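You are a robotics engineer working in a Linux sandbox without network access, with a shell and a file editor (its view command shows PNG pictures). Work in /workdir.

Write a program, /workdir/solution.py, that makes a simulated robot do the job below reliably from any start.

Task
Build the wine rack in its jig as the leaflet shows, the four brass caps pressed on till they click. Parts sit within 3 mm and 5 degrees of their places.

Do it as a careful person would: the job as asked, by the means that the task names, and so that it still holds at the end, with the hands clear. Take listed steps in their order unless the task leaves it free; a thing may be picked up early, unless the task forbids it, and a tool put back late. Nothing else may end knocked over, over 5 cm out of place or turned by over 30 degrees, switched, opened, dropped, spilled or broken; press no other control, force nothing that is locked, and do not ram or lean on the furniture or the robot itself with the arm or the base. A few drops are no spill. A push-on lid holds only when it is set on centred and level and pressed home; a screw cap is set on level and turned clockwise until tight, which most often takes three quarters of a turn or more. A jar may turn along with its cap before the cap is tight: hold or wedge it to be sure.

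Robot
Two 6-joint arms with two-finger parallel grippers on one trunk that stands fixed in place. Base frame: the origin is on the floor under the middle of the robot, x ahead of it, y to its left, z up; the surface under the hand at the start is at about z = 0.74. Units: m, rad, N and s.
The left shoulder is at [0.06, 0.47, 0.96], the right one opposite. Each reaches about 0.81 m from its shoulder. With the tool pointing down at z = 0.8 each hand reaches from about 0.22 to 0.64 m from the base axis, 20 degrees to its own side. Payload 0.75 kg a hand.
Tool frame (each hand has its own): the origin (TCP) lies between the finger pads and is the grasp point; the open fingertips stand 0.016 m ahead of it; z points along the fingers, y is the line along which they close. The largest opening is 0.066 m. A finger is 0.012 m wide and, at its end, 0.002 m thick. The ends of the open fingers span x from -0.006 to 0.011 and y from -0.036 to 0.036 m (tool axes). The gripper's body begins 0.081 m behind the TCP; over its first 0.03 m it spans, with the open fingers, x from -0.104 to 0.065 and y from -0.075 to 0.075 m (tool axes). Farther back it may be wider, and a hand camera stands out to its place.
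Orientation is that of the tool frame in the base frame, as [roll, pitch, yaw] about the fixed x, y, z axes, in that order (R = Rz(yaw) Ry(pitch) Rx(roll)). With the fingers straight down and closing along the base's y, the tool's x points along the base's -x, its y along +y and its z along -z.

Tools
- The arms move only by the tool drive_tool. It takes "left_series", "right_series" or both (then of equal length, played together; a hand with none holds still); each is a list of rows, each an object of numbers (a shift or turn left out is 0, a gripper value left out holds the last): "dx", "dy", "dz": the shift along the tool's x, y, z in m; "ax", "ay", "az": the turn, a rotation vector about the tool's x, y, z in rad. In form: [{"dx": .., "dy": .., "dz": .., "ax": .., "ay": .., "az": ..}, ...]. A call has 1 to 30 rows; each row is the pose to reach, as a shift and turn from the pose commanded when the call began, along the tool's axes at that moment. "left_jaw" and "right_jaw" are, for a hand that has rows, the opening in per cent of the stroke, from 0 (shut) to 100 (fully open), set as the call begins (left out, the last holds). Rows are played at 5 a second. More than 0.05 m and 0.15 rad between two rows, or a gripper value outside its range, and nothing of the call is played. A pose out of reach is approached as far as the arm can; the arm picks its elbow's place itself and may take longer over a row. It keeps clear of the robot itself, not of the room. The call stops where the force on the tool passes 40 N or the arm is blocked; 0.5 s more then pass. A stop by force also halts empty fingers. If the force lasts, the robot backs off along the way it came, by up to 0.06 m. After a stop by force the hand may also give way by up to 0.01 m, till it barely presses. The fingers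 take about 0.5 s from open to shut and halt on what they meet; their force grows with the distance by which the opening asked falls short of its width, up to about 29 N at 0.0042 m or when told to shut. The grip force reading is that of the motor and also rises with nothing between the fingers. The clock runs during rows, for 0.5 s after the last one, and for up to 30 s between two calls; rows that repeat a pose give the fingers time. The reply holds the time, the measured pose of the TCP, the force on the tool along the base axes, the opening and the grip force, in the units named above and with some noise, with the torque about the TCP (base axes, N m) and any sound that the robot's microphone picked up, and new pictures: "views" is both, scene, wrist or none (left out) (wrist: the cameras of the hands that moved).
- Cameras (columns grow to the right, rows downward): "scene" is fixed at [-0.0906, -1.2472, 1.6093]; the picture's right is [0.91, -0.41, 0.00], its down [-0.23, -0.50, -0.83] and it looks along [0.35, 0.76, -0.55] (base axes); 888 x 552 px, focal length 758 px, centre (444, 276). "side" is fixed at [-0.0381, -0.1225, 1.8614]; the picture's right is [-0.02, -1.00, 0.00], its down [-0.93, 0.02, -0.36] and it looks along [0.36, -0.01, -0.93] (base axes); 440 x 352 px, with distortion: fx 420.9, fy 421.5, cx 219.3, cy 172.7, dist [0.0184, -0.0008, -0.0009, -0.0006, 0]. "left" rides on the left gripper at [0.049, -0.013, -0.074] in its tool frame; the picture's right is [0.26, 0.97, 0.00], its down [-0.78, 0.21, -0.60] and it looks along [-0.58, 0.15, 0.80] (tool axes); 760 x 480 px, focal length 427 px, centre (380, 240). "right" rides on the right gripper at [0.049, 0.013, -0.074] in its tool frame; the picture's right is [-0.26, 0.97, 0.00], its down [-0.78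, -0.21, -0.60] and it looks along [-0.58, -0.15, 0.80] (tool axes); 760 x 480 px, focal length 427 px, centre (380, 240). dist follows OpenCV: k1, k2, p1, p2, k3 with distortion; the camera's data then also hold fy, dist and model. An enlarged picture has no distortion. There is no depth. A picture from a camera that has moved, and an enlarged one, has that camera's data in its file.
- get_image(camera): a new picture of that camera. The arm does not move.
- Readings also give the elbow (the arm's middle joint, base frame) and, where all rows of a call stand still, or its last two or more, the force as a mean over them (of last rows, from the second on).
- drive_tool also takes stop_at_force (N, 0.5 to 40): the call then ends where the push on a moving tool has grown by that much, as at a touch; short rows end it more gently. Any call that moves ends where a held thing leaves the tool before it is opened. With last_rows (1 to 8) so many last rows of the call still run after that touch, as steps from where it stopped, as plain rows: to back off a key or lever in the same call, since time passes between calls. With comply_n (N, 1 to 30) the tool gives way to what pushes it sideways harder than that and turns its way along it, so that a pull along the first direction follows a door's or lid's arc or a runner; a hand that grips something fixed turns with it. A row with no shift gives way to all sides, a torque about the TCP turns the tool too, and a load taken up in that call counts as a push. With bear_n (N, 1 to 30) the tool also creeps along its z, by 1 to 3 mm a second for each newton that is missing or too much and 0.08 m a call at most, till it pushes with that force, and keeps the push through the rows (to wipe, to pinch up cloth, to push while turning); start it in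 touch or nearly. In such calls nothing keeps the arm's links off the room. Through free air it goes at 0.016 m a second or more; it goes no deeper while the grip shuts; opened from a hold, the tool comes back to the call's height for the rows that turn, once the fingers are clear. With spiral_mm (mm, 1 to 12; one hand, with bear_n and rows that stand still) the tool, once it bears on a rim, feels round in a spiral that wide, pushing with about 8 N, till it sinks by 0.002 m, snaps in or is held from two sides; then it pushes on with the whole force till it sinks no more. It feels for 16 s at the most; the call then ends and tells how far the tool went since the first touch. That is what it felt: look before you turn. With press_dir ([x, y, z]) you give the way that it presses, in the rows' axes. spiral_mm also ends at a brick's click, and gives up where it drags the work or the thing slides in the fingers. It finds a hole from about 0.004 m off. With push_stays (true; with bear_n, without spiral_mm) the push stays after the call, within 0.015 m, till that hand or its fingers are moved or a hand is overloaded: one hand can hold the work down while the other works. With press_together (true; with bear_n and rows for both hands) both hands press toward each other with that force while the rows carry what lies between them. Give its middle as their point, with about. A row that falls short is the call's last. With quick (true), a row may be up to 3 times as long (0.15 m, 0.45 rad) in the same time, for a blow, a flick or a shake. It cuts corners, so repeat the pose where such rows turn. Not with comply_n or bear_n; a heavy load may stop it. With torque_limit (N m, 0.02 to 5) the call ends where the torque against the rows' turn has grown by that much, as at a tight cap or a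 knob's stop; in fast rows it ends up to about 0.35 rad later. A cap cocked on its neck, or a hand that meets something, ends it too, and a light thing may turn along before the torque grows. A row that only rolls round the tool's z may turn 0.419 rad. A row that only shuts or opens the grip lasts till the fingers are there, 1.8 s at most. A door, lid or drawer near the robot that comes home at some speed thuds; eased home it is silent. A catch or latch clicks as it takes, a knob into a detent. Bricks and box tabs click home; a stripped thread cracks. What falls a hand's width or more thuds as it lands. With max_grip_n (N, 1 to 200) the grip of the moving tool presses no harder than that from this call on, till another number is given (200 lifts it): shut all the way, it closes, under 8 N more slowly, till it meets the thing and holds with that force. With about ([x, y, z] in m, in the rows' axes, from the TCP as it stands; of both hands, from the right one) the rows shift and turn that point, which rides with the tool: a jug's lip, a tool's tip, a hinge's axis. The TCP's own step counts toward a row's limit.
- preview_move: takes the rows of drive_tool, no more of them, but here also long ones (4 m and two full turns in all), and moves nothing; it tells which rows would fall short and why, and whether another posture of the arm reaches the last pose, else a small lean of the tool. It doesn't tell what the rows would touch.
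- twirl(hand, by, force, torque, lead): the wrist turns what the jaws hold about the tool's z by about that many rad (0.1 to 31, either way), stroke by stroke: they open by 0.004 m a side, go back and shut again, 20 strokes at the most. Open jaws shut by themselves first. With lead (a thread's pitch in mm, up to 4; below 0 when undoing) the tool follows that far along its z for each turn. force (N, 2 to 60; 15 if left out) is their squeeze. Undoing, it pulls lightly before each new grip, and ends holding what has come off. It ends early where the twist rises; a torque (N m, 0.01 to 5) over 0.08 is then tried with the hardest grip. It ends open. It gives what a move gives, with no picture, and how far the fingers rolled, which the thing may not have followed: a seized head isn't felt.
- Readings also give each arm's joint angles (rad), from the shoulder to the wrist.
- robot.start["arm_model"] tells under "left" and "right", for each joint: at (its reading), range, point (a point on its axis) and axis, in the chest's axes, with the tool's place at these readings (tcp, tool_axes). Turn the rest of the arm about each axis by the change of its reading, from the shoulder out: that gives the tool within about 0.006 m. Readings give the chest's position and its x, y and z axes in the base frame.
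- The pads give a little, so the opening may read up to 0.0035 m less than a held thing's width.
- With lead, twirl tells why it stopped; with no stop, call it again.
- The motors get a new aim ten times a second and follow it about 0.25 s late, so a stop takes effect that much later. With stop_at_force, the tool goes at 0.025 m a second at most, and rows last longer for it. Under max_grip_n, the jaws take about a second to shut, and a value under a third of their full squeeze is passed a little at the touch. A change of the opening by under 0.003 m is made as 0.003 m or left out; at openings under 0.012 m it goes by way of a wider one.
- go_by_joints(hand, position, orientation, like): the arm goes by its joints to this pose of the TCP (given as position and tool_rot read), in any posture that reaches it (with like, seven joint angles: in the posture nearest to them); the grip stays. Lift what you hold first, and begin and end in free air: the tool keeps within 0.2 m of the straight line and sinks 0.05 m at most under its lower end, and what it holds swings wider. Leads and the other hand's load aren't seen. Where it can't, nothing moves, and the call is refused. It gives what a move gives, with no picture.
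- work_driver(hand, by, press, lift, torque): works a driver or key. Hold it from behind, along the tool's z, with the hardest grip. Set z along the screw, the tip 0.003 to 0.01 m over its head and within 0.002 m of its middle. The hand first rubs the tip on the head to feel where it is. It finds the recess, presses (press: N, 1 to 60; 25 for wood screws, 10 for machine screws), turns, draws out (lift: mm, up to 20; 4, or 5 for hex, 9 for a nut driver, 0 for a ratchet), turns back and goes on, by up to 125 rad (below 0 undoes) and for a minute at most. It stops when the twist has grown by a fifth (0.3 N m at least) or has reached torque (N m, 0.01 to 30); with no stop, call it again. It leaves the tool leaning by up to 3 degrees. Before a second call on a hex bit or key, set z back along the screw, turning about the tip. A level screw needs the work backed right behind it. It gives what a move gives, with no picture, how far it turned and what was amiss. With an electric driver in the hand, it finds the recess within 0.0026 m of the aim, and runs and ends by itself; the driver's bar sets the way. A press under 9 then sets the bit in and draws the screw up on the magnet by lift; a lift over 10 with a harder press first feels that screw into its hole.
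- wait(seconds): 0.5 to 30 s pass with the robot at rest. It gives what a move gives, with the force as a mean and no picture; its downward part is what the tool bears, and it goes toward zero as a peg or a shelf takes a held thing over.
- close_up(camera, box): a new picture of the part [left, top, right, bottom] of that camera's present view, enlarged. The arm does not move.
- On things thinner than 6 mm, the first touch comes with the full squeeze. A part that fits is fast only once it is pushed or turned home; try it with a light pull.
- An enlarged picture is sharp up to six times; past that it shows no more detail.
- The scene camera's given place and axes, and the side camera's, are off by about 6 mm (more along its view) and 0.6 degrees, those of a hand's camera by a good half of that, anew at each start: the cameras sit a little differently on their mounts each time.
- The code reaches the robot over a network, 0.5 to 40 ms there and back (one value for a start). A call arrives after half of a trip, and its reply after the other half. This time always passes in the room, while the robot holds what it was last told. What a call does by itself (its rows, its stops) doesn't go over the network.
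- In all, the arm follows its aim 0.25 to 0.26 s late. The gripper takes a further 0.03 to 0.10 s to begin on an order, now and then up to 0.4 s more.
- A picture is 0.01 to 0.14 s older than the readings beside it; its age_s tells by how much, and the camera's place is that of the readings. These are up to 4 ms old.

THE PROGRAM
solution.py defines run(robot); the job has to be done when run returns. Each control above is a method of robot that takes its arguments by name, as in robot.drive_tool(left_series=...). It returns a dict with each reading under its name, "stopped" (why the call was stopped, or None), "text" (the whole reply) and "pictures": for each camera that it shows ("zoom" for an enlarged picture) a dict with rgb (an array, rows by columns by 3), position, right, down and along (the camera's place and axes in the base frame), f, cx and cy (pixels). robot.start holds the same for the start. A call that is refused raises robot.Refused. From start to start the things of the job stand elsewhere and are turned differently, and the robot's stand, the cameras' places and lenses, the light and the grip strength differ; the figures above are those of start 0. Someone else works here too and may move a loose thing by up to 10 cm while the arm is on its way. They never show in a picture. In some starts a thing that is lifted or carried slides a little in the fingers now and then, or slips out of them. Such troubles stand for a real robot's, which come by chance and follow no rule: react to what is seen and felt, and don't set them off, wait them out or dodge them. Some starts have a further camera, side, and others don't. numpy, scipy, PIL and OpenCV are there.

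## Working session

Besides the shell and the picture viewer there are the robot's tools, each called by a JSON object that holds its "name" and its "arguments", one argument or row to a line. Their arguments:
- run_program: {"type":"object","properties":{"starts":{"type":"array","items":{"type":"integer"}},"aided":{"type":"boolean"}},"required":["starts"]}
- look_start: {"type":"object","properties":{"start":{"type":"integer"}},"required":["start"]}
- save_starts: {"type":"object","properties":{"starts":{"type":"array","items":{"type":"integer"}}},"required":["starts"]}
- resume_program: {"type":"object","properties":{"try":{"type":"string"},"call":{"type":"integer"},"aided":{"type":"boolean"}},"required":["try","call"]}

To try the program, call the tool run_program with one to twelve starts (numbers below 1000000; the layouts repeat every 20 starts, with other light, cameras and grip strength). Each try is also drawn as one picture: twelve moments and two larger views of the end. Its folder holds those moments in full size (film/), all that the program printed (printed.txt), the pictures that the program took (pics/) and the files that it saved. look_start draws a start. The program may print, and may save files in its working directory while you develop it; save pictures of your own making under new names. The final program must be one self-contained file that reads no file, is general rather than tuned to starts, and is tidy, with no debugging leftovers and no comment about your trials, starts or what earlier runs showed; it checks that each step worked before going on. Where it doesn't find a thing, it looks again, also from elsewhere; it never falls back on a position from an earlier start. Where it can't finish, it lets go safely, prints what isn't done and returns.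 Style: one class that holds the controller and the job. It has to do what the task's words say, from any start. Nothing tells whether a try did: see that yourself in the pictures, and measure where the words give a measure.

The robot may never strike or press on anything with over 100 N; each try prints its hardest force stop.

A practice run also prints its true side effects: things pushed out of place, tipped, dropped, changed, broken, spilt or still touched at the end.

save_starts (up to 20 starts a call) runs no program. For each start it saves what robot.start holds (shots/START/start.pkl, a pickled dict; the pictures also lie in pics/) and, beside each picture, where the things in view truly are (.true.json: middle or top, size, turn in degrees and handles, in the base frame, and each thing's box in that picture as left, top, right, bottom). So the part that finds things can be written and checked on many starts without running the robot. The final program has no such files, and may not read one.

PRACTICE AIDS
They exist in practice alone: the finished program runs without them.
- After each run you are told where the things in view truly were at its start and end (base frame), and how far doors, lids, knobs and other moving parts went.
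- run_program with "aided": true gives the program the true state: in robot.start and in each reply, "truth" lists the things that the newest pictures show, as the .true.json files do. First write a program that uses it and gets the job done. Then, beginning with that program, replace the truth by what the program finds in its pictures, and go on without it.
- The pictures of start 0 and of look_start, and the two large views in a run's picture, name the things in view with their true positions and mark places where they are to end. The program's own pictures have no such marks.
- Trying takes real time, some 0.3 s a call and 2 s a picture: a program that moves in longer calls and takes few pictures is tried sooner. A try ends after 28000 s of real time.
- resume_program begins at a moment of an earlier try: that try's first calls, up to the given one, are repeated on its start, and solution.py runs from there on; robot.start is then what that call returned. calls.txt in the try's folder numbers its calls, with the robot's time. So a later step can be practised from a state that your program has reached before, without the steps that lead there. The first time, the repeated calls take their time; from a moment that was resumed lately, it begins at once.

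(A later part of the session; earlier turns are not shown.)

View /workdir/dev/m1.png

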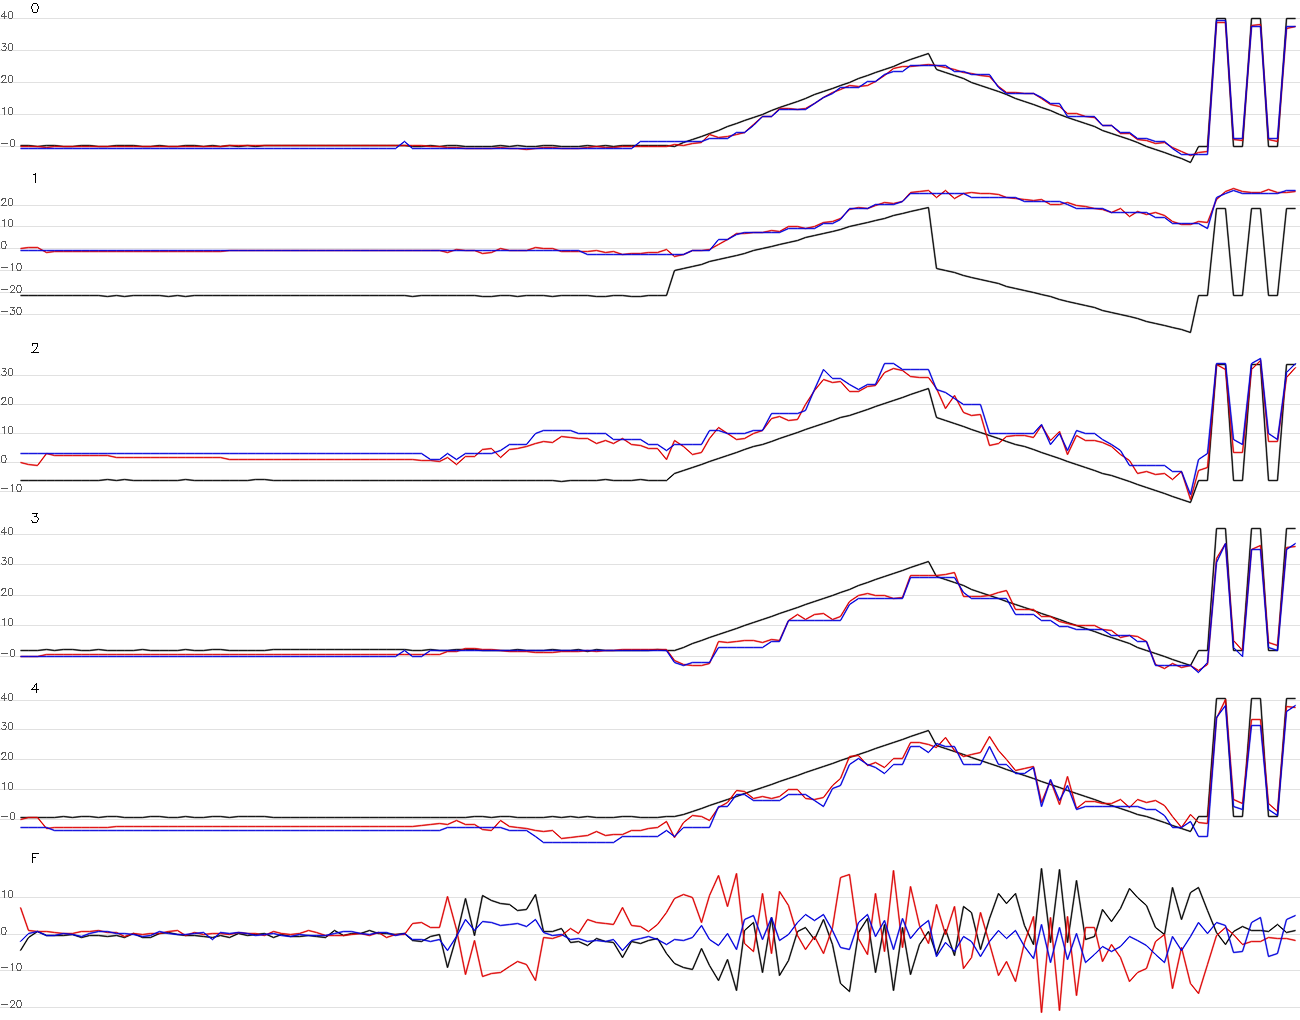

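```bash
cd /workdir; ls; ls dev dev/src runs; wc -l dev/src/*.py; cat dev/src/a_geometry.py dev/src/b_shapes.py
```

```text
dev
pics
runs
shots
solution.py
start0
dev:
__pycache__
a1.py
a10.py
a11.py
a12.py
a2.py
a3.py
a4.py
a5.py
a6.py
a7.out
a7.py
a8.py
a9.py
dims.py
geo.py
kin.py
lg.py
loc0.pkl
loc20.pkl
m1.png
m2.png
m3.png
mk.sh
mont.py
mounts.pkl
plot.py
rack.py
s0.pkl
s1.pkl
src
t1.py
t2.py
t3.py
tr.py
u.py
use.sh
v1.py
v2.py
w_id.py
w_survey.py

dev/src:
a_geometry.py
b_shapes.py
c_vision.py
d_arms.py
e_control.py
f_survey.py
z_end.py

runs:
002_start0
003_start0
004_start0
005_start0
006_start0
006_start20
007_start0
008_start0
009_start0
010_start0
   92 dev/src/a_geometry.py
  192 dev/src/b_shapes.py
  281 dev/src/c_vision.py
   66 dev/src/d_arms.py
  303 dev/src/e_control.py
   40 dev/src/f_survey.py
    3 dev/src/z_end.py
  977 total
"""Builds the wine rack in its jig.

Every part has a solid model. Pictures are matched against the edges of these models, which gives the
poses of the parts and of the hands, and so teaches the program how far each arm is from where it reads.
One hand carries a part while the other hand's camera watches it go into its seat.

Poses are 4 x 4 matrices. The world's origin is the middle of the top of the jig's board, x away from
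the robot and z up.
"""
from dataclasses import make_dataclass
from types import SimpleNamespace as Record

import cv2
import numpy as np
from scipy.linalg import block_diag
from scipy.spatial import ConvexHull
from scipy.spatial.transform import Rotation

MM, DEG = 1e-3, np.pi / 180


# ---------------------------------------------------------------- poses

# A pose within its parent, with the covariance of a small step from it and, for a body, its shape.
Frame = make_dataclass('Frame', ['pose', ('cov', object, None), ('shape', object, None),
                                 ('parent', object, None), ('kind', str, '')], eq=False)


def unit(v):
    v = np.asarray(v, float)
    return v / np.maximum(np.linalg.norm(v, axis=-1, keepdims=True), 1e-12)


def shift(x=0., y=0., z=0.):
    T = np.eye(4)
    T[:3, 3] = x, y, z
    return T


def turn(axis, angle):
    """The pose, or poses, turned about one of the three axes."""
    T = np.tile(np.eye(4), np.shape(angle) + (1, 1))
    i, j = (axis + 1) % 3, (axis + 2) % 3
    T[..., i, i] = T[..., j, j] = np.cos(angle)
    T[..., j, i], T[..., i, j] = np.sin(angle), -np.sin(angle)
    return T


def pose_of(position, R):
    T = shift(*position)
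    T[:3, :3] = R
    return T


def inverse(T):
    return np.linalg.inv(T)


def carry(T, points):
    """Points given in the frame T, or in each of several such frames, in the frame above."""
    points = np.asarray(points, float)
    place = T[..., :3, 3] if points.ndim == 1 else T[..., None, :3, 3]
    return points @ np.swapaxes(T[..., :3, :3], -1, -2) + place


def step_pose(step):
    return pose_of(step[:3], Rotation.from_rotvec(step[3:]).as_matrix())


def pose_step(T):
    return np.r_[T[:3, 3], Rotation.from_matrix(T[:3, :3]).as_rotvec()]


def spread(mm, degrees):
    """Covariance of a pose from the deviations of its shifts and turns."""
    return np.diag(np.r_[np.ones(3) * mm * MM, np.ones(3) * degrees * DEG] ** 2)


def lying(T, mm, degrees):
    """Covariance of a pose that is free on the table's plane only."""
    axes = np.kron(np.eye(2), T[:3, :3])
    return axes.T @ spread((mm, mm, .1), (.05, .05, degrees)) @ axes


def world(frame):
    return frame.pose if frame.parent is None else world(frame.parent) @ frame.pose


def chain(frame):
    return [] if frame is None else [frame] + chain(frame.parent)


# ---------------------------------------------------------------- solid models (sizes in mm)

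TABLE, PLY, OAK, DARK, STOP, BRASS, ROBOT, BEECH, CARD = range(9)
PITCH, BAR_LENGTH, BAR_WIDTH, BAR_HEIGHT, NOTCH = 104, 252, 19.8, 18, 20.8
POST_RADIUS, POST_LENGTH, TENON_RADIUS, LOWER_TENON, UPPER_TENON = 9.95, 105, 4, 17, 26
CAP_RADIUS, CAP_HEIGHT = 11, 14
BOARD, HOLDER, HOLDER_HOLES = (270, 280, 8), (36, 200, 22), (-75, -25, 25, 75)
TABLE_Z = -BOARD[2] * MM


def box(lo, hi):
    return np.array([[x, y, z] for x in (lo[0], hi[0]) for y in (lo[1], hi[1]) for z in (lo[2], hi[2])], float)


def skin(corners, gap):
    """Points about gap apart over the faces of a six-sided block whose corners are ordered as by box."""
    corners = np.reshape(corners, (2, 2, 2, 3))
    lengths = [np.linalg.norm(np.diff(corners, axis=k), axis=-1).max() for k in range(3)]
    shares = [np.linspace(0, 1, int(length / gap) + 2) for length in lengths]
    points = np.einsum('ai,bj,ck,ijkn->abcn', *[np.c_[1 - s, s] for s in shares], corners)
    outside = np.ones(points.shape[:3], bool)
    outside[1:-1, 1:-1, 1:-1] = False
    return points[outside]


def oblong(x, y, hx, hy, z):
    return np.array([[x - hx, y - hy, z], [x + hx, y - hy, z], [x + hx, y + hy, z], [x - hx, y + hy, z]], float)


def ring(radius, z, x=0, y=0, n=24):
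    angle = np.arange(n) * 2 * np.pi / n
    return np.c_[x + radius * np.cos(angle), y + radius * np.sin(angle), np.full(n, z)]


def planes_of(points):
    planes = ConvexHull(points).equations
    return planes[np.unique(planes.round(6), axis=0, return_index=True)[1]]


def block_edges(loops):
    """Edges of a convex block given as loops from the bottom up; each is two ends and its faces' normals."""
    stack = [(loops[0] + loops[0].mean(0)) / 2, *loops, (loops[-1] + loops[-1].mean(0)) / 2]
    edges = []
    for below, loop, above in zip(stack, stack[1:], stack[2:]):
        onward = np.roll(loop, -1, 0)
        lower, upper = unit(np.cross(onward - loop, loop - below)), unit(np.cross(onward - loop, above - loop))
        edges.append(np.stack([loop, onward, lower, upper], 1))
        if len(loop) == 4 and above is not stack[-1]:
            edges.append(np.stack([loop, above, upper, np.roll(upper, 1, 0)], 1))
    return edges


def hole_edges(radius, z, x, y, up):
    rim = ring(radius, z, x, y)
    onward = np.roll(rim, -1, 0)
    return np.stack([rim, onward, np.tile([0., 0, up], (len(rim), 1)), unit([x, y, z] - (rim + onward) / 2)], 1)


def make_shape(pieces, edges=(), cones=(), marks=((0, 0, 0),)):
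    """A shape in metres from convex pieces (material, corners), sharp edges and round walls (r, z, r, z).

    Its marks are the points at which it meets other parts.
    """
    pieces = [(material, corners * MM) for material, corners in pieces]
    edges = np.concatenate([np.zeros((0, 4, 3)), *edges]) * [[MM], [MM], [1], [1]]
    run = edges[:, 1] - edges[:, 0]
    count = np.maximum(np.round(np.linalg.norm(run, axis=1) / MM), 1).astype(int)
    edge = np.repeat(np.arange(len(edges)), count)
    share = (np.arange(len(edge)) - (np.cumsum(count) - count)[edge] + .5) / count[edge]
    corners = np.concatenate([corners for _, corners in pieces])
    lo, hi = corners.min(0), corners.max(0)
    return Record(pieces=[(material, planes_of(corners)) for material, corners in pieces], material=pieces[0][0],
                  boxes=[(corners.min(0), corners.max(0)) for _, corners in pieces],
                  lo=lo, hi=hi, bounds=planes_of(box(lo, hi)), edges=edges, edge=edge,
                  points=edges[edge, 0] + share[:, None] * run[edge], along=unit(run[edge]),
                  filling=skin(box(lo + (hi - lo) / 8, hi - (hi - lo) / 8), min(hi - lo) / 3 + 2 * MM),
                  cones=np.array(cones) * MM, marks=np.array(marks) * MM)


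def blocks_shape(*blocks):
    return make_shape([(ROBOT, box(lo, hi)) for lo, hi in blocks])


def jig_shape():
    loops = [oblong(0, 0, BOARD[0] / 2, BOARD[1] / 2, z) for z in (-BOARD[2], 0)]
    pieces, edges = [(PLY, np.concatenate(loops))], block_edges(loops)
    for sx, sy in ((1, 1), (1, -1), (-1, 1), (-1, -1)):
        edges.append(hole_edges(3.5, 0, sx * 52, sy * 52, 1))
        for x, y, hx, hy in ((PITCH - 15.25, 76, 4.7, 10), (PITCH + 15.25, 76, 4.7, 10), (PITCH, 133, 12, 6.4)):
            loops = [oblong(sx * x, sy * y, hx - cut, hy - cut, z) for cut, z in ((0, 0), (0, 4), (2, 6))]
            pieces.append((STOP, np.concatenate(loops)))
            edges += block_edges(loops)
    return make_shape(pieces, edges)


def holder_shape():
    loops = [oblong(0, 0, HOLDER[0] / 2, HOLDER[1] / 2, z) for z in (-HOLDER[2], 0)]
    return make_shape([(PLY, np.concatenate(loops))], block_edges(loops))


def bar_shape(material, notches, holes):
    """A bar along x about its middle; notches are 1 for up and -1 for down."""
    end, side, top, half, bevel = BAR_LENGTH / 2, BAR_WIDTH / 2, BAR_HEIGHT / 2, NOTCH / 2, 1
    places = (-PITCH, 0, PITCH)
    profile = []
    for up in (-1, 1):
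        wall = ((half + bevel, top), (half, top - bevel), (half, 0))
        cuts = [(x + s * u, up * z) for x, notch in zip(places, notches) if notch == up
                for s in (-1, 1) for u, z in wall[::-s]]
        profile += [(-end, up * top), *cuts, (end, up * top)][::-up]
    near, far = [np.array([[x, y, z] for x, z in profile], float) for y in (-side, side)]
    run = unit(np.roll(near, -1, 0) - near)
    face = np.c_[run[:, 2], run[:, 1], -run[:, 0]]
    edges = [np.stack([p, np.roll(p, -1, 0), face, np.tile([0., y, 0], (len(p), 1))], 1)
             for p, y in ((near, -1), (far, 1))]
    edges.append(np.stack([near, far, face, np.roll(face, 1, 0)], 1))
    if holes:
        edges += [hole_edges(4.55, 0 if notches[0] == up else up * top, x, 0, up)
                  for x in (-PITCH, PITCH) for up in (-1, 1)]
    limits = [-end, *[x + s * half for x in places for s in (-1, 1)], end]
    pieces = [(material, box((a, -side, -top), (b, side, top))) for a, b in zip(limits[::2], limits[1::2])]
    pieces += [(material, box((x - half, -side, -notch * top), (x + half, side, 0)))
               for x, notch in zip(places, notches)]
    return make_shape(pieces, edges, marks=[(x, 0, 0) for x in places])


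def turned_shape(sections, marks):
    pieces, edges, cones = [], [], []
    for material, profile in sections:
        pieces.append((material, np.concatenate([ring(r, z, n=16) for r, z in profile])))
        edges += block_edges([ring(r, z) for r, z in profile])
        cones += [a + b for a, b in zip(profile, profile[1:])]
    return make_shape(pieces, edges, cones, marks)


def post_shape():
    """A post along z about its lower shoulder."""
    r, low, high = TENON_RADIUS, -LOWER_TENON, POST_LENGTH + UPPER_TENON
    return turned_shape([(OAK, [(POST_RADIUS, 0), (POST_RADIUS, POST_LENGTH)]),
                         (BEECH, [(r - 1.2, low), (r, low + 1.2), (r, 0)]),
                         (BEECH, [(r, POST_LENGTH), (r, high - 1.2), (r - 1.2, high)])],
                        [(0, 0, -10), (0, 0, high - 10)])


def cap_shape():
    """A cap along z about the middle of its open end."""
    profile = [(CAP_RADIUS, 0), (CAP_RADIUS, CAP_HEIGHT - 3), (CAP_RADIUS - 1.7, CAP_HEIGHT)]
    return turned_shape([(BRASS, profile)], [(0, 0, 0)])


def finger_shape(side):
    """A finger in the tool's axes, its pad on the plane y = 0."""
    loops = [oblong(x, side * thick / 2, half, thick / 2, z)
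             for x, half, thick, z in ((6.3, 15.1, 17.9, -34), (4.75, 5.05, 1.3, 16))]
    knuckle = [[x, side * y, z] for y in (0, 26)
               for x, z in ((21, -36), (29, -47), (31.5, -55), (29, -62), (20, -70), (-22, -70), (-22, -60), (-9, -36))]
    return make_shape([(ROBOT, np.concatenate(loops)), (ROBOT, np.array(knuckle))], block_edges(loops)[1:])


SHAPES = dict(jig=jig_shape(), holder=holder_shape(), post=post_shape(), cap=cap_shape(),
              rail=bar_shape(OAK, (1, 1, 1), True), cross=bar_shape(OAK, (-1, 1, -1), True),
              middle=bar_shape(DARK, (-1, 1, -1), False), key=bar_shape(DARK, (-1, -1, -1), False))
BARS = ('rail', 'cross', 'middle', 'key')
PALM = (((-27, -75, -110), (27, 75, -66)), ((-30, -30, -200), (30, 30, -110)),
        ((-106, -24, -138), (-30, 24, -78)), ((27, -26, -98), (65, 26, -66)))


def body(kind, pose, cov=None, parent=None):
    return Frame(pose, cov, SHAPES[kind], parent, kind)


def box_distance(points, lo, hi):
    beyond = np.maximum(lo - points, points - hi)
    return np.sqrt((np.maximum(beyond, 0) ** 2).sum(-1)) + np.minimum(beyond.max(-1), 0)


def clearance(points, radii, obstacles, enough=.02):
    """For each set of balls, the least distance from them to the obstacles, up to enough."""
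    least = np.full(len(points), enough)
    lo, hi = points.min(1) - radii.max() - enough, points.max(1) + radii.max() + enough
    for obstacle in obstacles:
        T, shape = world(obstacle), obstacle.shape
        corners = carry(T, box(shape.lo, shape.hi))
        sets = np.flatnonzero((lo < corners.max(0)).all(1) & (hi > corners.min(0)).all(1) & (least > -.01))
        local = carry(inverse(T), points[sets])
        i, j = np.nonzero(box_distance(local, shape.lo, shape.hi) < radii + enough)
        if len(i):
            distance = np.min([box_distance(local[i, j], *limits) for limits in shape.boxes], 0) - radii[j]
            np.minimum.at(least, sets[i], distance)
    return least
```

```bash
cd /workdir; cat dev/src/c_vision.py dev/src/d_arms.py
```

```text
# ---------------------------------------------------------------- matching models to pictures

# Each material's tone against the table's: mean, deviation and correlations of brightness, red and blue.
COLOURS = {TABLE: ((-.09, 0, .01), (.25, .032, .047), (0, 0, -.35)),
           PLY: ((.46, .32, -.22), (.18, .027, .05), (-.35, .25, -.65)),
           OAK: ((0, .4, -.1), (.32, .04, .07), (-.08, .6, -.45)),
           DARK: ((-.64, .3, .09), (.32, .06, .09), (0, .7, -.13)),
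           STOP: ((-.11, .76, -.33), (.28, .08, .14), (-.4, .6, -.7)),
           BRASS: ((-.2, .33, -.63), (.42, .07, .17), (.2, .6, -.1)),
           ROBOT: ((-.66, .14, .22), (.35, .06, .09), (-.4, .35, -.7)),
           BEECH: ((.55, .33, -.13), (.25, .04, .06), (-.4, .3, -.6)),
           CARD: ((.6, .15, .2), (.3, .05, .08), (0, 0, -.4))}
TONE_LO, TONE_HI, TONE_STEPS = np.array([-1.8, -.4, -1.3]), np.array([1.6, 1.2, .7]), 64


def colour_table():
    grid = np.stack(np.meshgrid(*np.linspace(TONE_LO, TONE_HI, TONE_STEPS).T, indexing='ij'), -1)
    likelihoods = []
    for mean, deviation, (a, b, c) in COLOURS.values():
        cov = np.outer(deviation, deviation) * [[1, a, b], [a, 1, c], [b, c, 1]]
        distance = ((grid - mean) @ np.linalg.inv(cov) * (grid - mean)).sum(-1)
        likelihoods.append((1 + distance / 6) ** -4.5 / np.sqrt(np.linalg.det(cov)))
    likelihoods = np.stack(likelihoods, -1)
    return (likelihoods / (likelihoods.sum(-1, keepdims=True) + 2)).astype(np.float32)


COLOUR_TABLE = colour_table()


def tone(rgb):
    c = np.log(rgb + 8)
    return np.stack([c.mean(-1), c[..., 0] - c[..., 1], c[..., 2] - c[..., 1]], -1)


def materials(rgb, tint):
    """The probability of each material for each colour."""
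    k = np.round((tone(rgb) - tint - TONE_LO) / (TONE_HI - TONE_LO) * (TONE_STEPS - 1))
    k = np.clip(k, 0, TONE_STEPS - 1).astype(int)
    return COLOUR_TABLE[k[..., 0], k[..., 1], k[..., 2]]


def table_tone(rgb):
    """The tone of the green table, which tells a camera's brightness and colour cast."""
    tones = tone(cv2.resize(rgb, None, fx=.2, fy=.2, interpolation=cv2.INTER_AREA)).reshape(-1, 3)
    tones = tones[tones[:, 0] > min(3.7, np.median(tones[:, 0]))]
    green = -tones[:, 1] - .4 * tones[:, 2]
    tint = np.median(tones[green > np.percentile(green, 96)], 0)
    for _ in range(4):
        tint = np.median(tones[np.linalg.norm((tones - tint) / [.6, .07, .12], axis=1) < 1], 0)
    return tint


def camera_pose(picture):
    axes = np.array([picture[name] for name in ('right', 'down', 'along')]).T
    return pose_of(picture['position'], Rotation.from_matrix(axes).as_matrix())


def project(view, points):
    """Pixels and depths of points in the world."""
    p = carry(inverse(world(view.camera)), points)
    return p[..., :2] / np.maximum(p[..., 2:], 1e-4) * view.f + view.centre, p[..., 2]


def enter(planes, origin, directions):
    """How far along each ray it enters a convex solid."""
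    rate = planes[:, :3] @ directions.T
    with np.errstate(divide='ignore', invalid='ignore'):
        t = -(planes[:, :3] @ origin + planes[:, 3])[:, None] / rate
    first, last = np.where(rate < 0, t, -np.inf).max(0), np.where(rate >= 0, t, np.inf).min(0)
    return np.where((first < last) & (first > 0), first, np.inf)


def cast(view, pixels, scenery):
    """Depth, material and index in the scenery of what each pixel should show."""
    C = world(view.camera)
    directions = np.c_[(pixels - view.centre) / view.f, np.ones(len(pixels))] @ C[:3, :3].T
    depth, material, owner = np.full(len(pixels), np.inf), np.full(len(pixels), TABLE), np.full(len(pixels), -1)
    for k, thing in enumerate(scenery + view.blinds):
        back, shape = inverse(world(thing)), thing.shape
        origin, local = carry(back, C[:3, 3]), directions @ back[:3, :3].T
        within = box_distance(origin, shape.lo, shape.hi) <= 0
        near = np.flatnonzero(within | (enter(shape.bounds, origin, local) < depth))
        for stuff, planes in shape.pieces if len(near) else ():
            t = enter(planes, origin, local[near])
            hit = t < depth[near]
            depth[near[hit]], material[near[hit]], owner[near[hit]] = t[hit], stuff, k
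    return depth, material, owner


def outline(view, thing, gap):
    """Points about gap pixels apart on the edges that face the camera: place, pixel, depth and direction."""
    shape, T = thing.shape, world(thing)
    eye = carry(inverse(T), world(view.camera)[:3, 3])
    facing = (unit(eye - shape.edges[:, :1]) * shape.edges[:, 2:]).sum(-1).max(1)[shape.edge] > .02
    points, along = shape.points[facing], shape.along[facing]
    for r0, z0, r1, z1 in shape.cones:
        cosine = (r0 + (r1 - r0) / (z1 - z0) * (eye[2] - z0)) / np.hypot(*eye[:2])
        for side in (-1, 1) if abs(cosine) < 1 else ():
            angle = np.arctan2(eye[1], eye[0]) + side * np.arccos(cosine)
            low, high = [np.array([r * np.cos(angle), r * np.sin(angle), z]) for r, z in ((r0, z0), (r1, z1))]
            line = np.linspace(low, high, int((z1 - z0) / MM) + 2)[1:-1]
            points, along = np.r_[points, line], np.r_[along, np.tile(unit(high - low), (len(line), 1))]
    pixel, depth = project(view, carry(T, points))
    run = project(view, carry(T, points + along * MM))[0] - pixel
    use = np.flatnonzero((depth > .02) & (pixel > 3).all(1) & (pixel < view.size - 4).all(1))
    use = use[np.diff(np.cumsum(np.linalg.norm(run[use], axis=1)) // gap, prepend=-1) > 0]
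    return points[use], pixel[use], depth[use], unit(run[use])


def samples(view, things, scenery, gap=7):
    """The things' edge points that should show, with their normal in the picture and the materials beside them."""
    found = [outline(view, thing, gap) for thing in things]
    point, pixel, depth, run = [np.concatenate(column) for column in zip(*found)]
    thing = np.repeat(np.arange(len(things)), [len(row[0]) for row in found])
    normal = np.c_[-run[:, 1], run[:, 0]]
    hit, material, _ = [a.reshape(3, -1) for a in
                        cast(view, np.r_[pixel, pixel - 2 * normal, pixel + 2 * normal], scenery)]
    use = (hit[0] > depth - 1.1 * MM) & (hit[1:] > depth - 3 * MM - 12 * depth / view.f).all(0)
    return Record(point=point[use], pixel=pixel[use], normal=normal[use], thing=thing[use],
                  sides=material[1:, use].T)


def jacobian(view, seen, things, free):
    """How each sample's pixel moves with steps of the free frames: samples x 2 x parameters."""
    C, riding = world(view.camera), chain(view.camera)
    J = np.zeros((len(seen.point), 2, 6 * len(free)))
    for k in np.unique(seen.thing):
        use, carrying = seen.thing == k, chain(things[k])
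        places = carry(world(things[k]), seen.point[use])
        p = carry(inverse(C), places)
        lens = view.f / p[:, 2, None, None] * (C[:3, :2].T - (p[:, :2] / p[:, 2:])[:, :, None] * C[:3, 2])
        for i, frame in enumerate(free):
            sign = (frame in carrying) - (frame in riding)
            if sign:
                T = world(frame)
                local = sign * lens @ T[:3, :3]
                J[use, :, 6 * i:6 * i + 6] = np.dstack([local, np.cross(carry(inverse(T), places)[:, None], local)])
    return J


def find_edges(view, seen, reach):
    """The three likeliest edges of the picture along each sample's normal: their offsets and scores."""
    at = seen.pixel[:, None] + np.arange(-reach - 3, reach + 4)[:, None] * seen.normal[:, None]
    run = seen.normal[:, None, ::-1] * [1, -1]
    profile = np.mean([cv2.remap(view.rgb, (at + k * run).astype(np.float32), None, cv2.INTER_LINEAR,
                                 borderMode=cv2.BORDER_REPLICATE) for k in range(-2, 3)], 0)
    tones, rows, n = tone(profile), np.arange(len(profile)), 2 * reach + 1
    strength = np.linalg.norm((tones[:, 3:-1] - tones[:, 1:-3]) * [1, 2, 1], axis=2)
    peak = (strength[:, 1:-1] >= strength[:, :-2]) & (strength[:, 1:-1] > strength[:, 2:])
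    chance = materials((profile[:, 1:] + profile[:, :-1]) / 2, view.tint)
    a, b = chance[rows, :, seen.sides[:, 0]], chance[rows, :, seen.sides[:, 1]]
    suits = np.where(seen.sides[:, :1] == seen.sides[:, 1:], .5 * np.minimum(a[:, :n], a[:, 5:]),
                     .9 * np.clip(a[:, :n] - a[:, 5:] + b[:, 5:] - b[:, :n], 0, 1))
    score = peak * (.1 + suits) * np.clip((strength[:, 1:-1] - .03) / .15, 0, 1)
    best, rows = np.argsort(-score, 1)[:, :3], rows[:, None]
    slope = ((profile[:, 3:-1] - profile[:, 1:-3]) ** 2).sum(2)
    before, on, after = [slope[rows, best + k] for k in range(3)]
    return best - reach + 1.3 * (after - before) / (before + on + after + 1e-6), score[rows, best]


def search(view, things, scenery, free, rng, count=1500):
    """Moves the free frames to where the things' outlines best part the picture's materials."""
    seen = samples(view, things, scenery, 9)
    use = rng.permutation(np.flatnonzero(seen.sides[:, 0] != seen.sides[:, 1]))[:350]
    if len(use) < 10:
        return
    root = np.linalg.cholesky(block_diag(*[frame.cov for frame in free]))
    J = (jacobian(view, seen, things, free)[use] @ root).reshape(-1, len(root)).astype(np.float32)
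    metric = J.T @ J / len(use)
    steps = rng.normal(size=(count, len(root)))
    for scale in np.geomspace(max(np.sqrt(np.trace(metric)) / 4, 3), 2.5, 5):
        chance = np.pad(cv2.GaussianBlur(view.chance, (0, 0), scale / 3), ((1, 1), (1, 1), (0, 0)))
        height, width, depth = chance.shape
        at = (seen.pixel[use] + (steps.astype(np.float32) @ J.T).reshape(len(steps), -1, 2)) / 2 + 1.25
        score = -.004 * (steps ** 2).sum(1)
        for side in (-1, 1):
            cell = np.clip(at + side * scale / 2 * seen.normal[use], 0, [width - 1, height - 1]).astype(int)
            k = (cell[..., 1] * width + cell[..., 0]) * depth
            score += side * (chance.take(k + seen.sides[use, 1]) - chance.take(k + seen.sides[use, 0])).mean(1) / 2
        order = np.argsort(-score)
        jitter = np.linalg.cholesky(np.linalg.inv(metric / (.45 * scale) ** 2 + 3 * np.eye(len(root))))
        parents = order[(rng.random(count // 2) ** 2 * count / 25).astype(int)]
        steps = np.r_[steps[order[:1]], steps[parents] + rng.normal(size=(count // 2, len(root))) @ jitter.T]
    for frame, step in zip(free, (root @ steps[0]).reshape(-1, 6)):
        frame.pose = frame.pose @ step_pose(step)


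def fit(views, things, scenery, free, prior=None, reaches=(8, 4, 3)):
    """Moves the free frames till the things' edges lie on the pictures' edges.

    Gives the frames' covariances and, by view and thing, how many edge points should show and how many do.
    """
    prior = [frame.pose for frame in free] if prior is None else prior
    known = information = block_diag(*[np.linalg.inv(frame.cov) for frame in free])
    due = found = np.zeros((len(views), len(things)))
    for reach in reaches:
        rows = []
        for k, view in enumerate(views):
            seen = samples(view, things, scenery)
            if len(seen.point):
                rows.append((np.einsum('ij,ijk->ik', seen.normal, jacobian(view, seen, things, free)),
                             *find_edges(view, seen, reach), seen.thing + k * len(things)))
        if not rows:
            break
        J, offset, score, tally = [np.concatenate(column) for column in zip(*rows)]
        moved = np.concatenate([pose_step(inverse(pose) @ frame.pose) for pose, frame in zip(prior, free)])
        step = np.zeros(len(moved))
        for width in np.geomspace(.7 * reach, max(.8, reach / 5), 8):
            weight = score * np.exp(-.5 * ((offset - (J @ step)[:, None]) / width) ** 2)
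            weight /= weight.sum(1, keepdims=True) + .2
            variance = max(width, 1.3) ** 2
            information = (J.T * weight.sum(1) / variance) @ J + known
            step = np.linalg.solve(information, J.T @ (weight * offset).sum(1) / variance - known @ moved)
        for frame, own in zip(free, step.reshape(-1, 6)):
            frame.pose = frame.pose @ step_pose(own)
        due, found = [np.bincount(tally, w, due.size).reshape(due.shape) for w in (None, weight.sum(1))]
    cov = np.linalg.inv(information)
    return Record(due=due, found=found, support=found.sum() / max(due.sum(), 1),
                  cov={frame: cov[6 * i:6 * i + 6, 6 * i:6 * i + 6] for i, frame in enumerate(free)})


def pixel_grid(view, gap):
    x, y = np.meshgrid(*[np.arange(n // gap) * gap + (gap - 1) / 2 for n in view.size])
    return np.c_[x.ravel(), y.ravel()], x.shape


def filled(views, thing, scenery):
    """How much of what should show the thing has its colour, from 0 to 1."""
    chances = [np.zeros(1)]
    for view in views:
        pixel, depth = project(view, carry(world(thing), thing.shape.filling))
        pixel = pixel[(depth > .02) & (pixel > 0).all(1) & (pixel < view.size - 2).all(1)]
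        _, material, owner = cast(view, pixel, scenery)
        shows = owner == scenery.index(thing)
        column, row = (pixel[shows] / 2).astype(int).T
        chances.append(view.chance[row, column, material[shows]])
    return np.concatenate(chances).mean()


MAP_CELL = 2 * MM
MAP_GRID = np.stack(np.meshgrid(np.arange(-.4, .44, MAP_CELL), np.arange(-.7, .7, MAP_CELL), indexing='ij'), -1)


def table_map(views, scenery, z):
    """The materials as seen from above at height z, leaving out what the scenery explains or hides."""
    points = np.dstack([MAP_GRID, np.full(MAP_GRID.shape[:2], z)])
    total, weights = 0, 1e-6
    for view in views:
        pixels, size = pixel_grid(view, 4)
        free = (cast(view, pixels, scenery)[2] < 0).reshape(size).astype(np.float32)
        pixel, depth = project(view, points)
        at = (pixel + .5).astype(np.float32)
        sight = points - world(view.camera)[:3, 3]
        weight = cv2.remap(cv2.erode(free, None), at / 4 - .5, None, cv2.INTER_NEAREST) * (depth > .02)
        weight = (weight * sight[..., 2] ** 6 / (sight ** 2).sum(-1) ** 4).astype(np.float32)[..., None]
        total, weights = total + weight * cv2.remap(view.chance, at / 2 - .5, None, cv2.INTER_LINEAR), weights + weight
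    return total / weights


def oblongs(inside, around, length, width, yaws, count):
    """The likeliest places in a map for an oblong of one material amid another: scores and poses, best first."""
    n = int(np.hypot(length, width) / 2 * MM / MAP_CELL) + 8
    offsets = np.mgrid[-n:n + 1, -n:n + 1].transpose(1, 2, 0) * MAP_CELL / MM
    best, best_yaw, cores = np.zeros(inside.shape), np.zeros(inside.shape, int), []
    for k, yaw in enumerate(yaws):
        beyond = (np.abs(offsets @ turn(2, yaw)[:2, :2]) - [length / 2, width / 2]).max(-1)
        core, rim = beyond < -2, (beyond > 3) & (beyond < 11)
        score = (cv2.filter2D(inside, -1, core / core.sum(), borderType=cv2.BORDER_CONSTANT)
                 * (.3 + .7 * cv2.filter2D(around, -1, rim / rim.sum(), borderType=cv2.BORDER_CONSTANT)))
        best_yaw[score > best], best = k, np.maximum(best, score)
        cores.append(np.argwhere(core) - n)
    peaks = np.argwhere((best == cv2.dilate(best, np.ones((7, 7)))) & (best > .1))
    found, taken = [], np.zeros(inside.shape, bool)
    for i, j in peaks[np.argsort(-best[tuple(peaks.T)])][:20 * count]:
        cells = tuple(np.clip(cores[best_yaw[i, j]] + [i, j], 0, np.array(inside.shape) - 1).T)
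        if taken[cells].mean() < .15:
            taken[cells] = True
            found.append((best[i, j], shift(*MAP_GRID[i, j]) @ turn(2, yaws[best_yaw[i, j]])))
    return found[:count]


# ---------------------------------------------------------------- arm kinematics

UPPER_ARM, FOREARM, HAND = np.array([.05955, 0, .3]), .3, .2
JOINT_AXES = (2, 1, 1, 0, 1, 0)
REACH = .596
JOINT_LO, JOINT_HI = np.array([-2.9, -1.3, .3, -2.2, .2, -2.9]), np.array([2.9, 1.19, 2.75, 2.2, 2.05, 2.9])
# How far a joint's command must lie from where it is to go, going down and going up, to beat friction and weight.
FRICTION = np.array([[-3, -39, -15, 0, -4, -4], [3, -4, 2, 4, 6, 3]]) * 1e-3
# Deviations of what an arm's readings leave out: the joints' zeros, its stand, its tool, and a passing rest.
ARM_ERRORS = np.r_[np.array([1, 1, 1, 2, 2.5, 2.5]) * DEG, np.array([30, 30, 8]) * MM, np.array([.4, .4, 2]) * DEG,
                   [2 * MM] * 3, [1 * DEG] * 3, [.35 * MM] * 3, [.1 * DEG] * 3]


def links(q):
    """The frames of the six joints and of the tool in the shoulder's frame, for one posture or several."""
    q = np.asarray(q)
    offsets = (shift(), shift(), shift(*UPPER_ARM) @ turn(1, -np.pi / 2), shift(FOREARM), shift(), shift())
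    frames = [shift()]
    for k, (offset, axis) in enumerate(zip(offsets, JOINT_AXES)):
        frames.append(frames[-1] @ offset @ turn(axis, q[..., k]))
    return frames[1:] + [frames[-1] @ shift(HAND) @ turn(1, np.pi / 2)]


def posture(T, reach=REACH):
    """Joint angles for tool poses in the shoulder's frame, and by how much the wrist falls short of them."""
    wrist = T[..., :3, 3] - HAND * T[..., :3, 2]
    wanted, height = np.hypot(wrist[..., 0], wrist[..., 1]), np.clip(wrist[..., 2], -.5, .5)
    out = np.clip(wanted, .05, np.sqrt(reach ** 2 - height ** 2))
    span, upper, lean = np.hypot(out, height), np.linalg.norm(UPPER_ARM), np.arctan2(out, height)
    waist = np.arctan2(wrist[..., 1], wrist[..., 0])
    shoulder = (lean - np.arccos((upper ** 2 + span ** 2 - FOREARM ** 2) / (2 * upper * span))
                - np.arctan2(UPPER_ARM[0], UPPER_ARM[2]))
    elbow = lean + np.arccos((FOREARM ** 2 + span ** 2 - upper ** 2) / (2 * FOREARM * span)) - shoulder
    M = turn(1, np.pi / 2 - shoulder - elbow) @ turn(2, -waist) @ T @ turn(1, -np.pi / 2)
    q = np.stack([waist, shoulder, elbow, np.arctan2(M[..., 1, 0], -M[..., 2, 0]),
                  np.arccos(np.clip(M[..., 0, 0], -1, 1)), np.arctan2(M[..., 0, 1], M[..., 0, 2])], -1)
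    return q, np.abs(wanted - out)


def error_jacobian(q):
    """How a step of the tool, in its own axes, follows from the arm's errors (see ARM_ERRORS)."""
    *joints, tool = links(q)
    axes = np.array([T[:3, axis] for T, axis in zip(joints, JOINT_AXES)])
    levers = tool[:3, 3] - np.array([T[:3, 3] for T in joints])
    J = np.block([[np.cross(axes, levers).T, np.eye(3), np.cross(np.eye(3), tool[:3, 3]).T],
                  [axes.T, np.zeros((3, 3)), np.eye(3)]])
    return np.c_[np.kron(np.eye(2), tool[:3, :3].T) @ J, np.eye(6), np.eye(6)]


def strain(q):
    """A cost that grows near the joints' limits, a straight elbow and a straight wrist; infinite beyond them."""
    room = np.minimum(q - JOINT_LO, JOINT_HI - q)
    cost = (np.maximum(1 - room / [.3, .3, .7, 1.2, .4, .4], 0) ** 2).sum(-1)
    return np.where((room < 0).any(-1), np.inf, cost)


def hand_balls(width):
    """Balls that cover the hand at an opening, in the tool's axes: centres and radii."""
    tip = np.array([[x, y, z] for s in (0, 1) for t in (0, 1)
                    for x, y, z in (((-8.8, 21.4)[s], 17.9 * t, -34), ((-.3, 9.8)[s], 1.6 * t, 16))])
    finger = np.r_[skin(tip, 8), skin(box((-18, 0, -66), (30, 24, -42)), 16)] * MM + [0, width / 2, 0]
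    palm = np.concatenate([skin(box(np.add(lo, 6), np.subtract(hi, 6)), 20) for lo, hi in PALM]) * MM
    finger_radii = np.interp(finger[:, 2], [-.04, 0], [3 * MM, 0])
    return np.r_[finger, finger * [1, -1, 1], palm], np.r_[finger_radii, finger_radii, np.full(len(palm), 11 * MM)]
```

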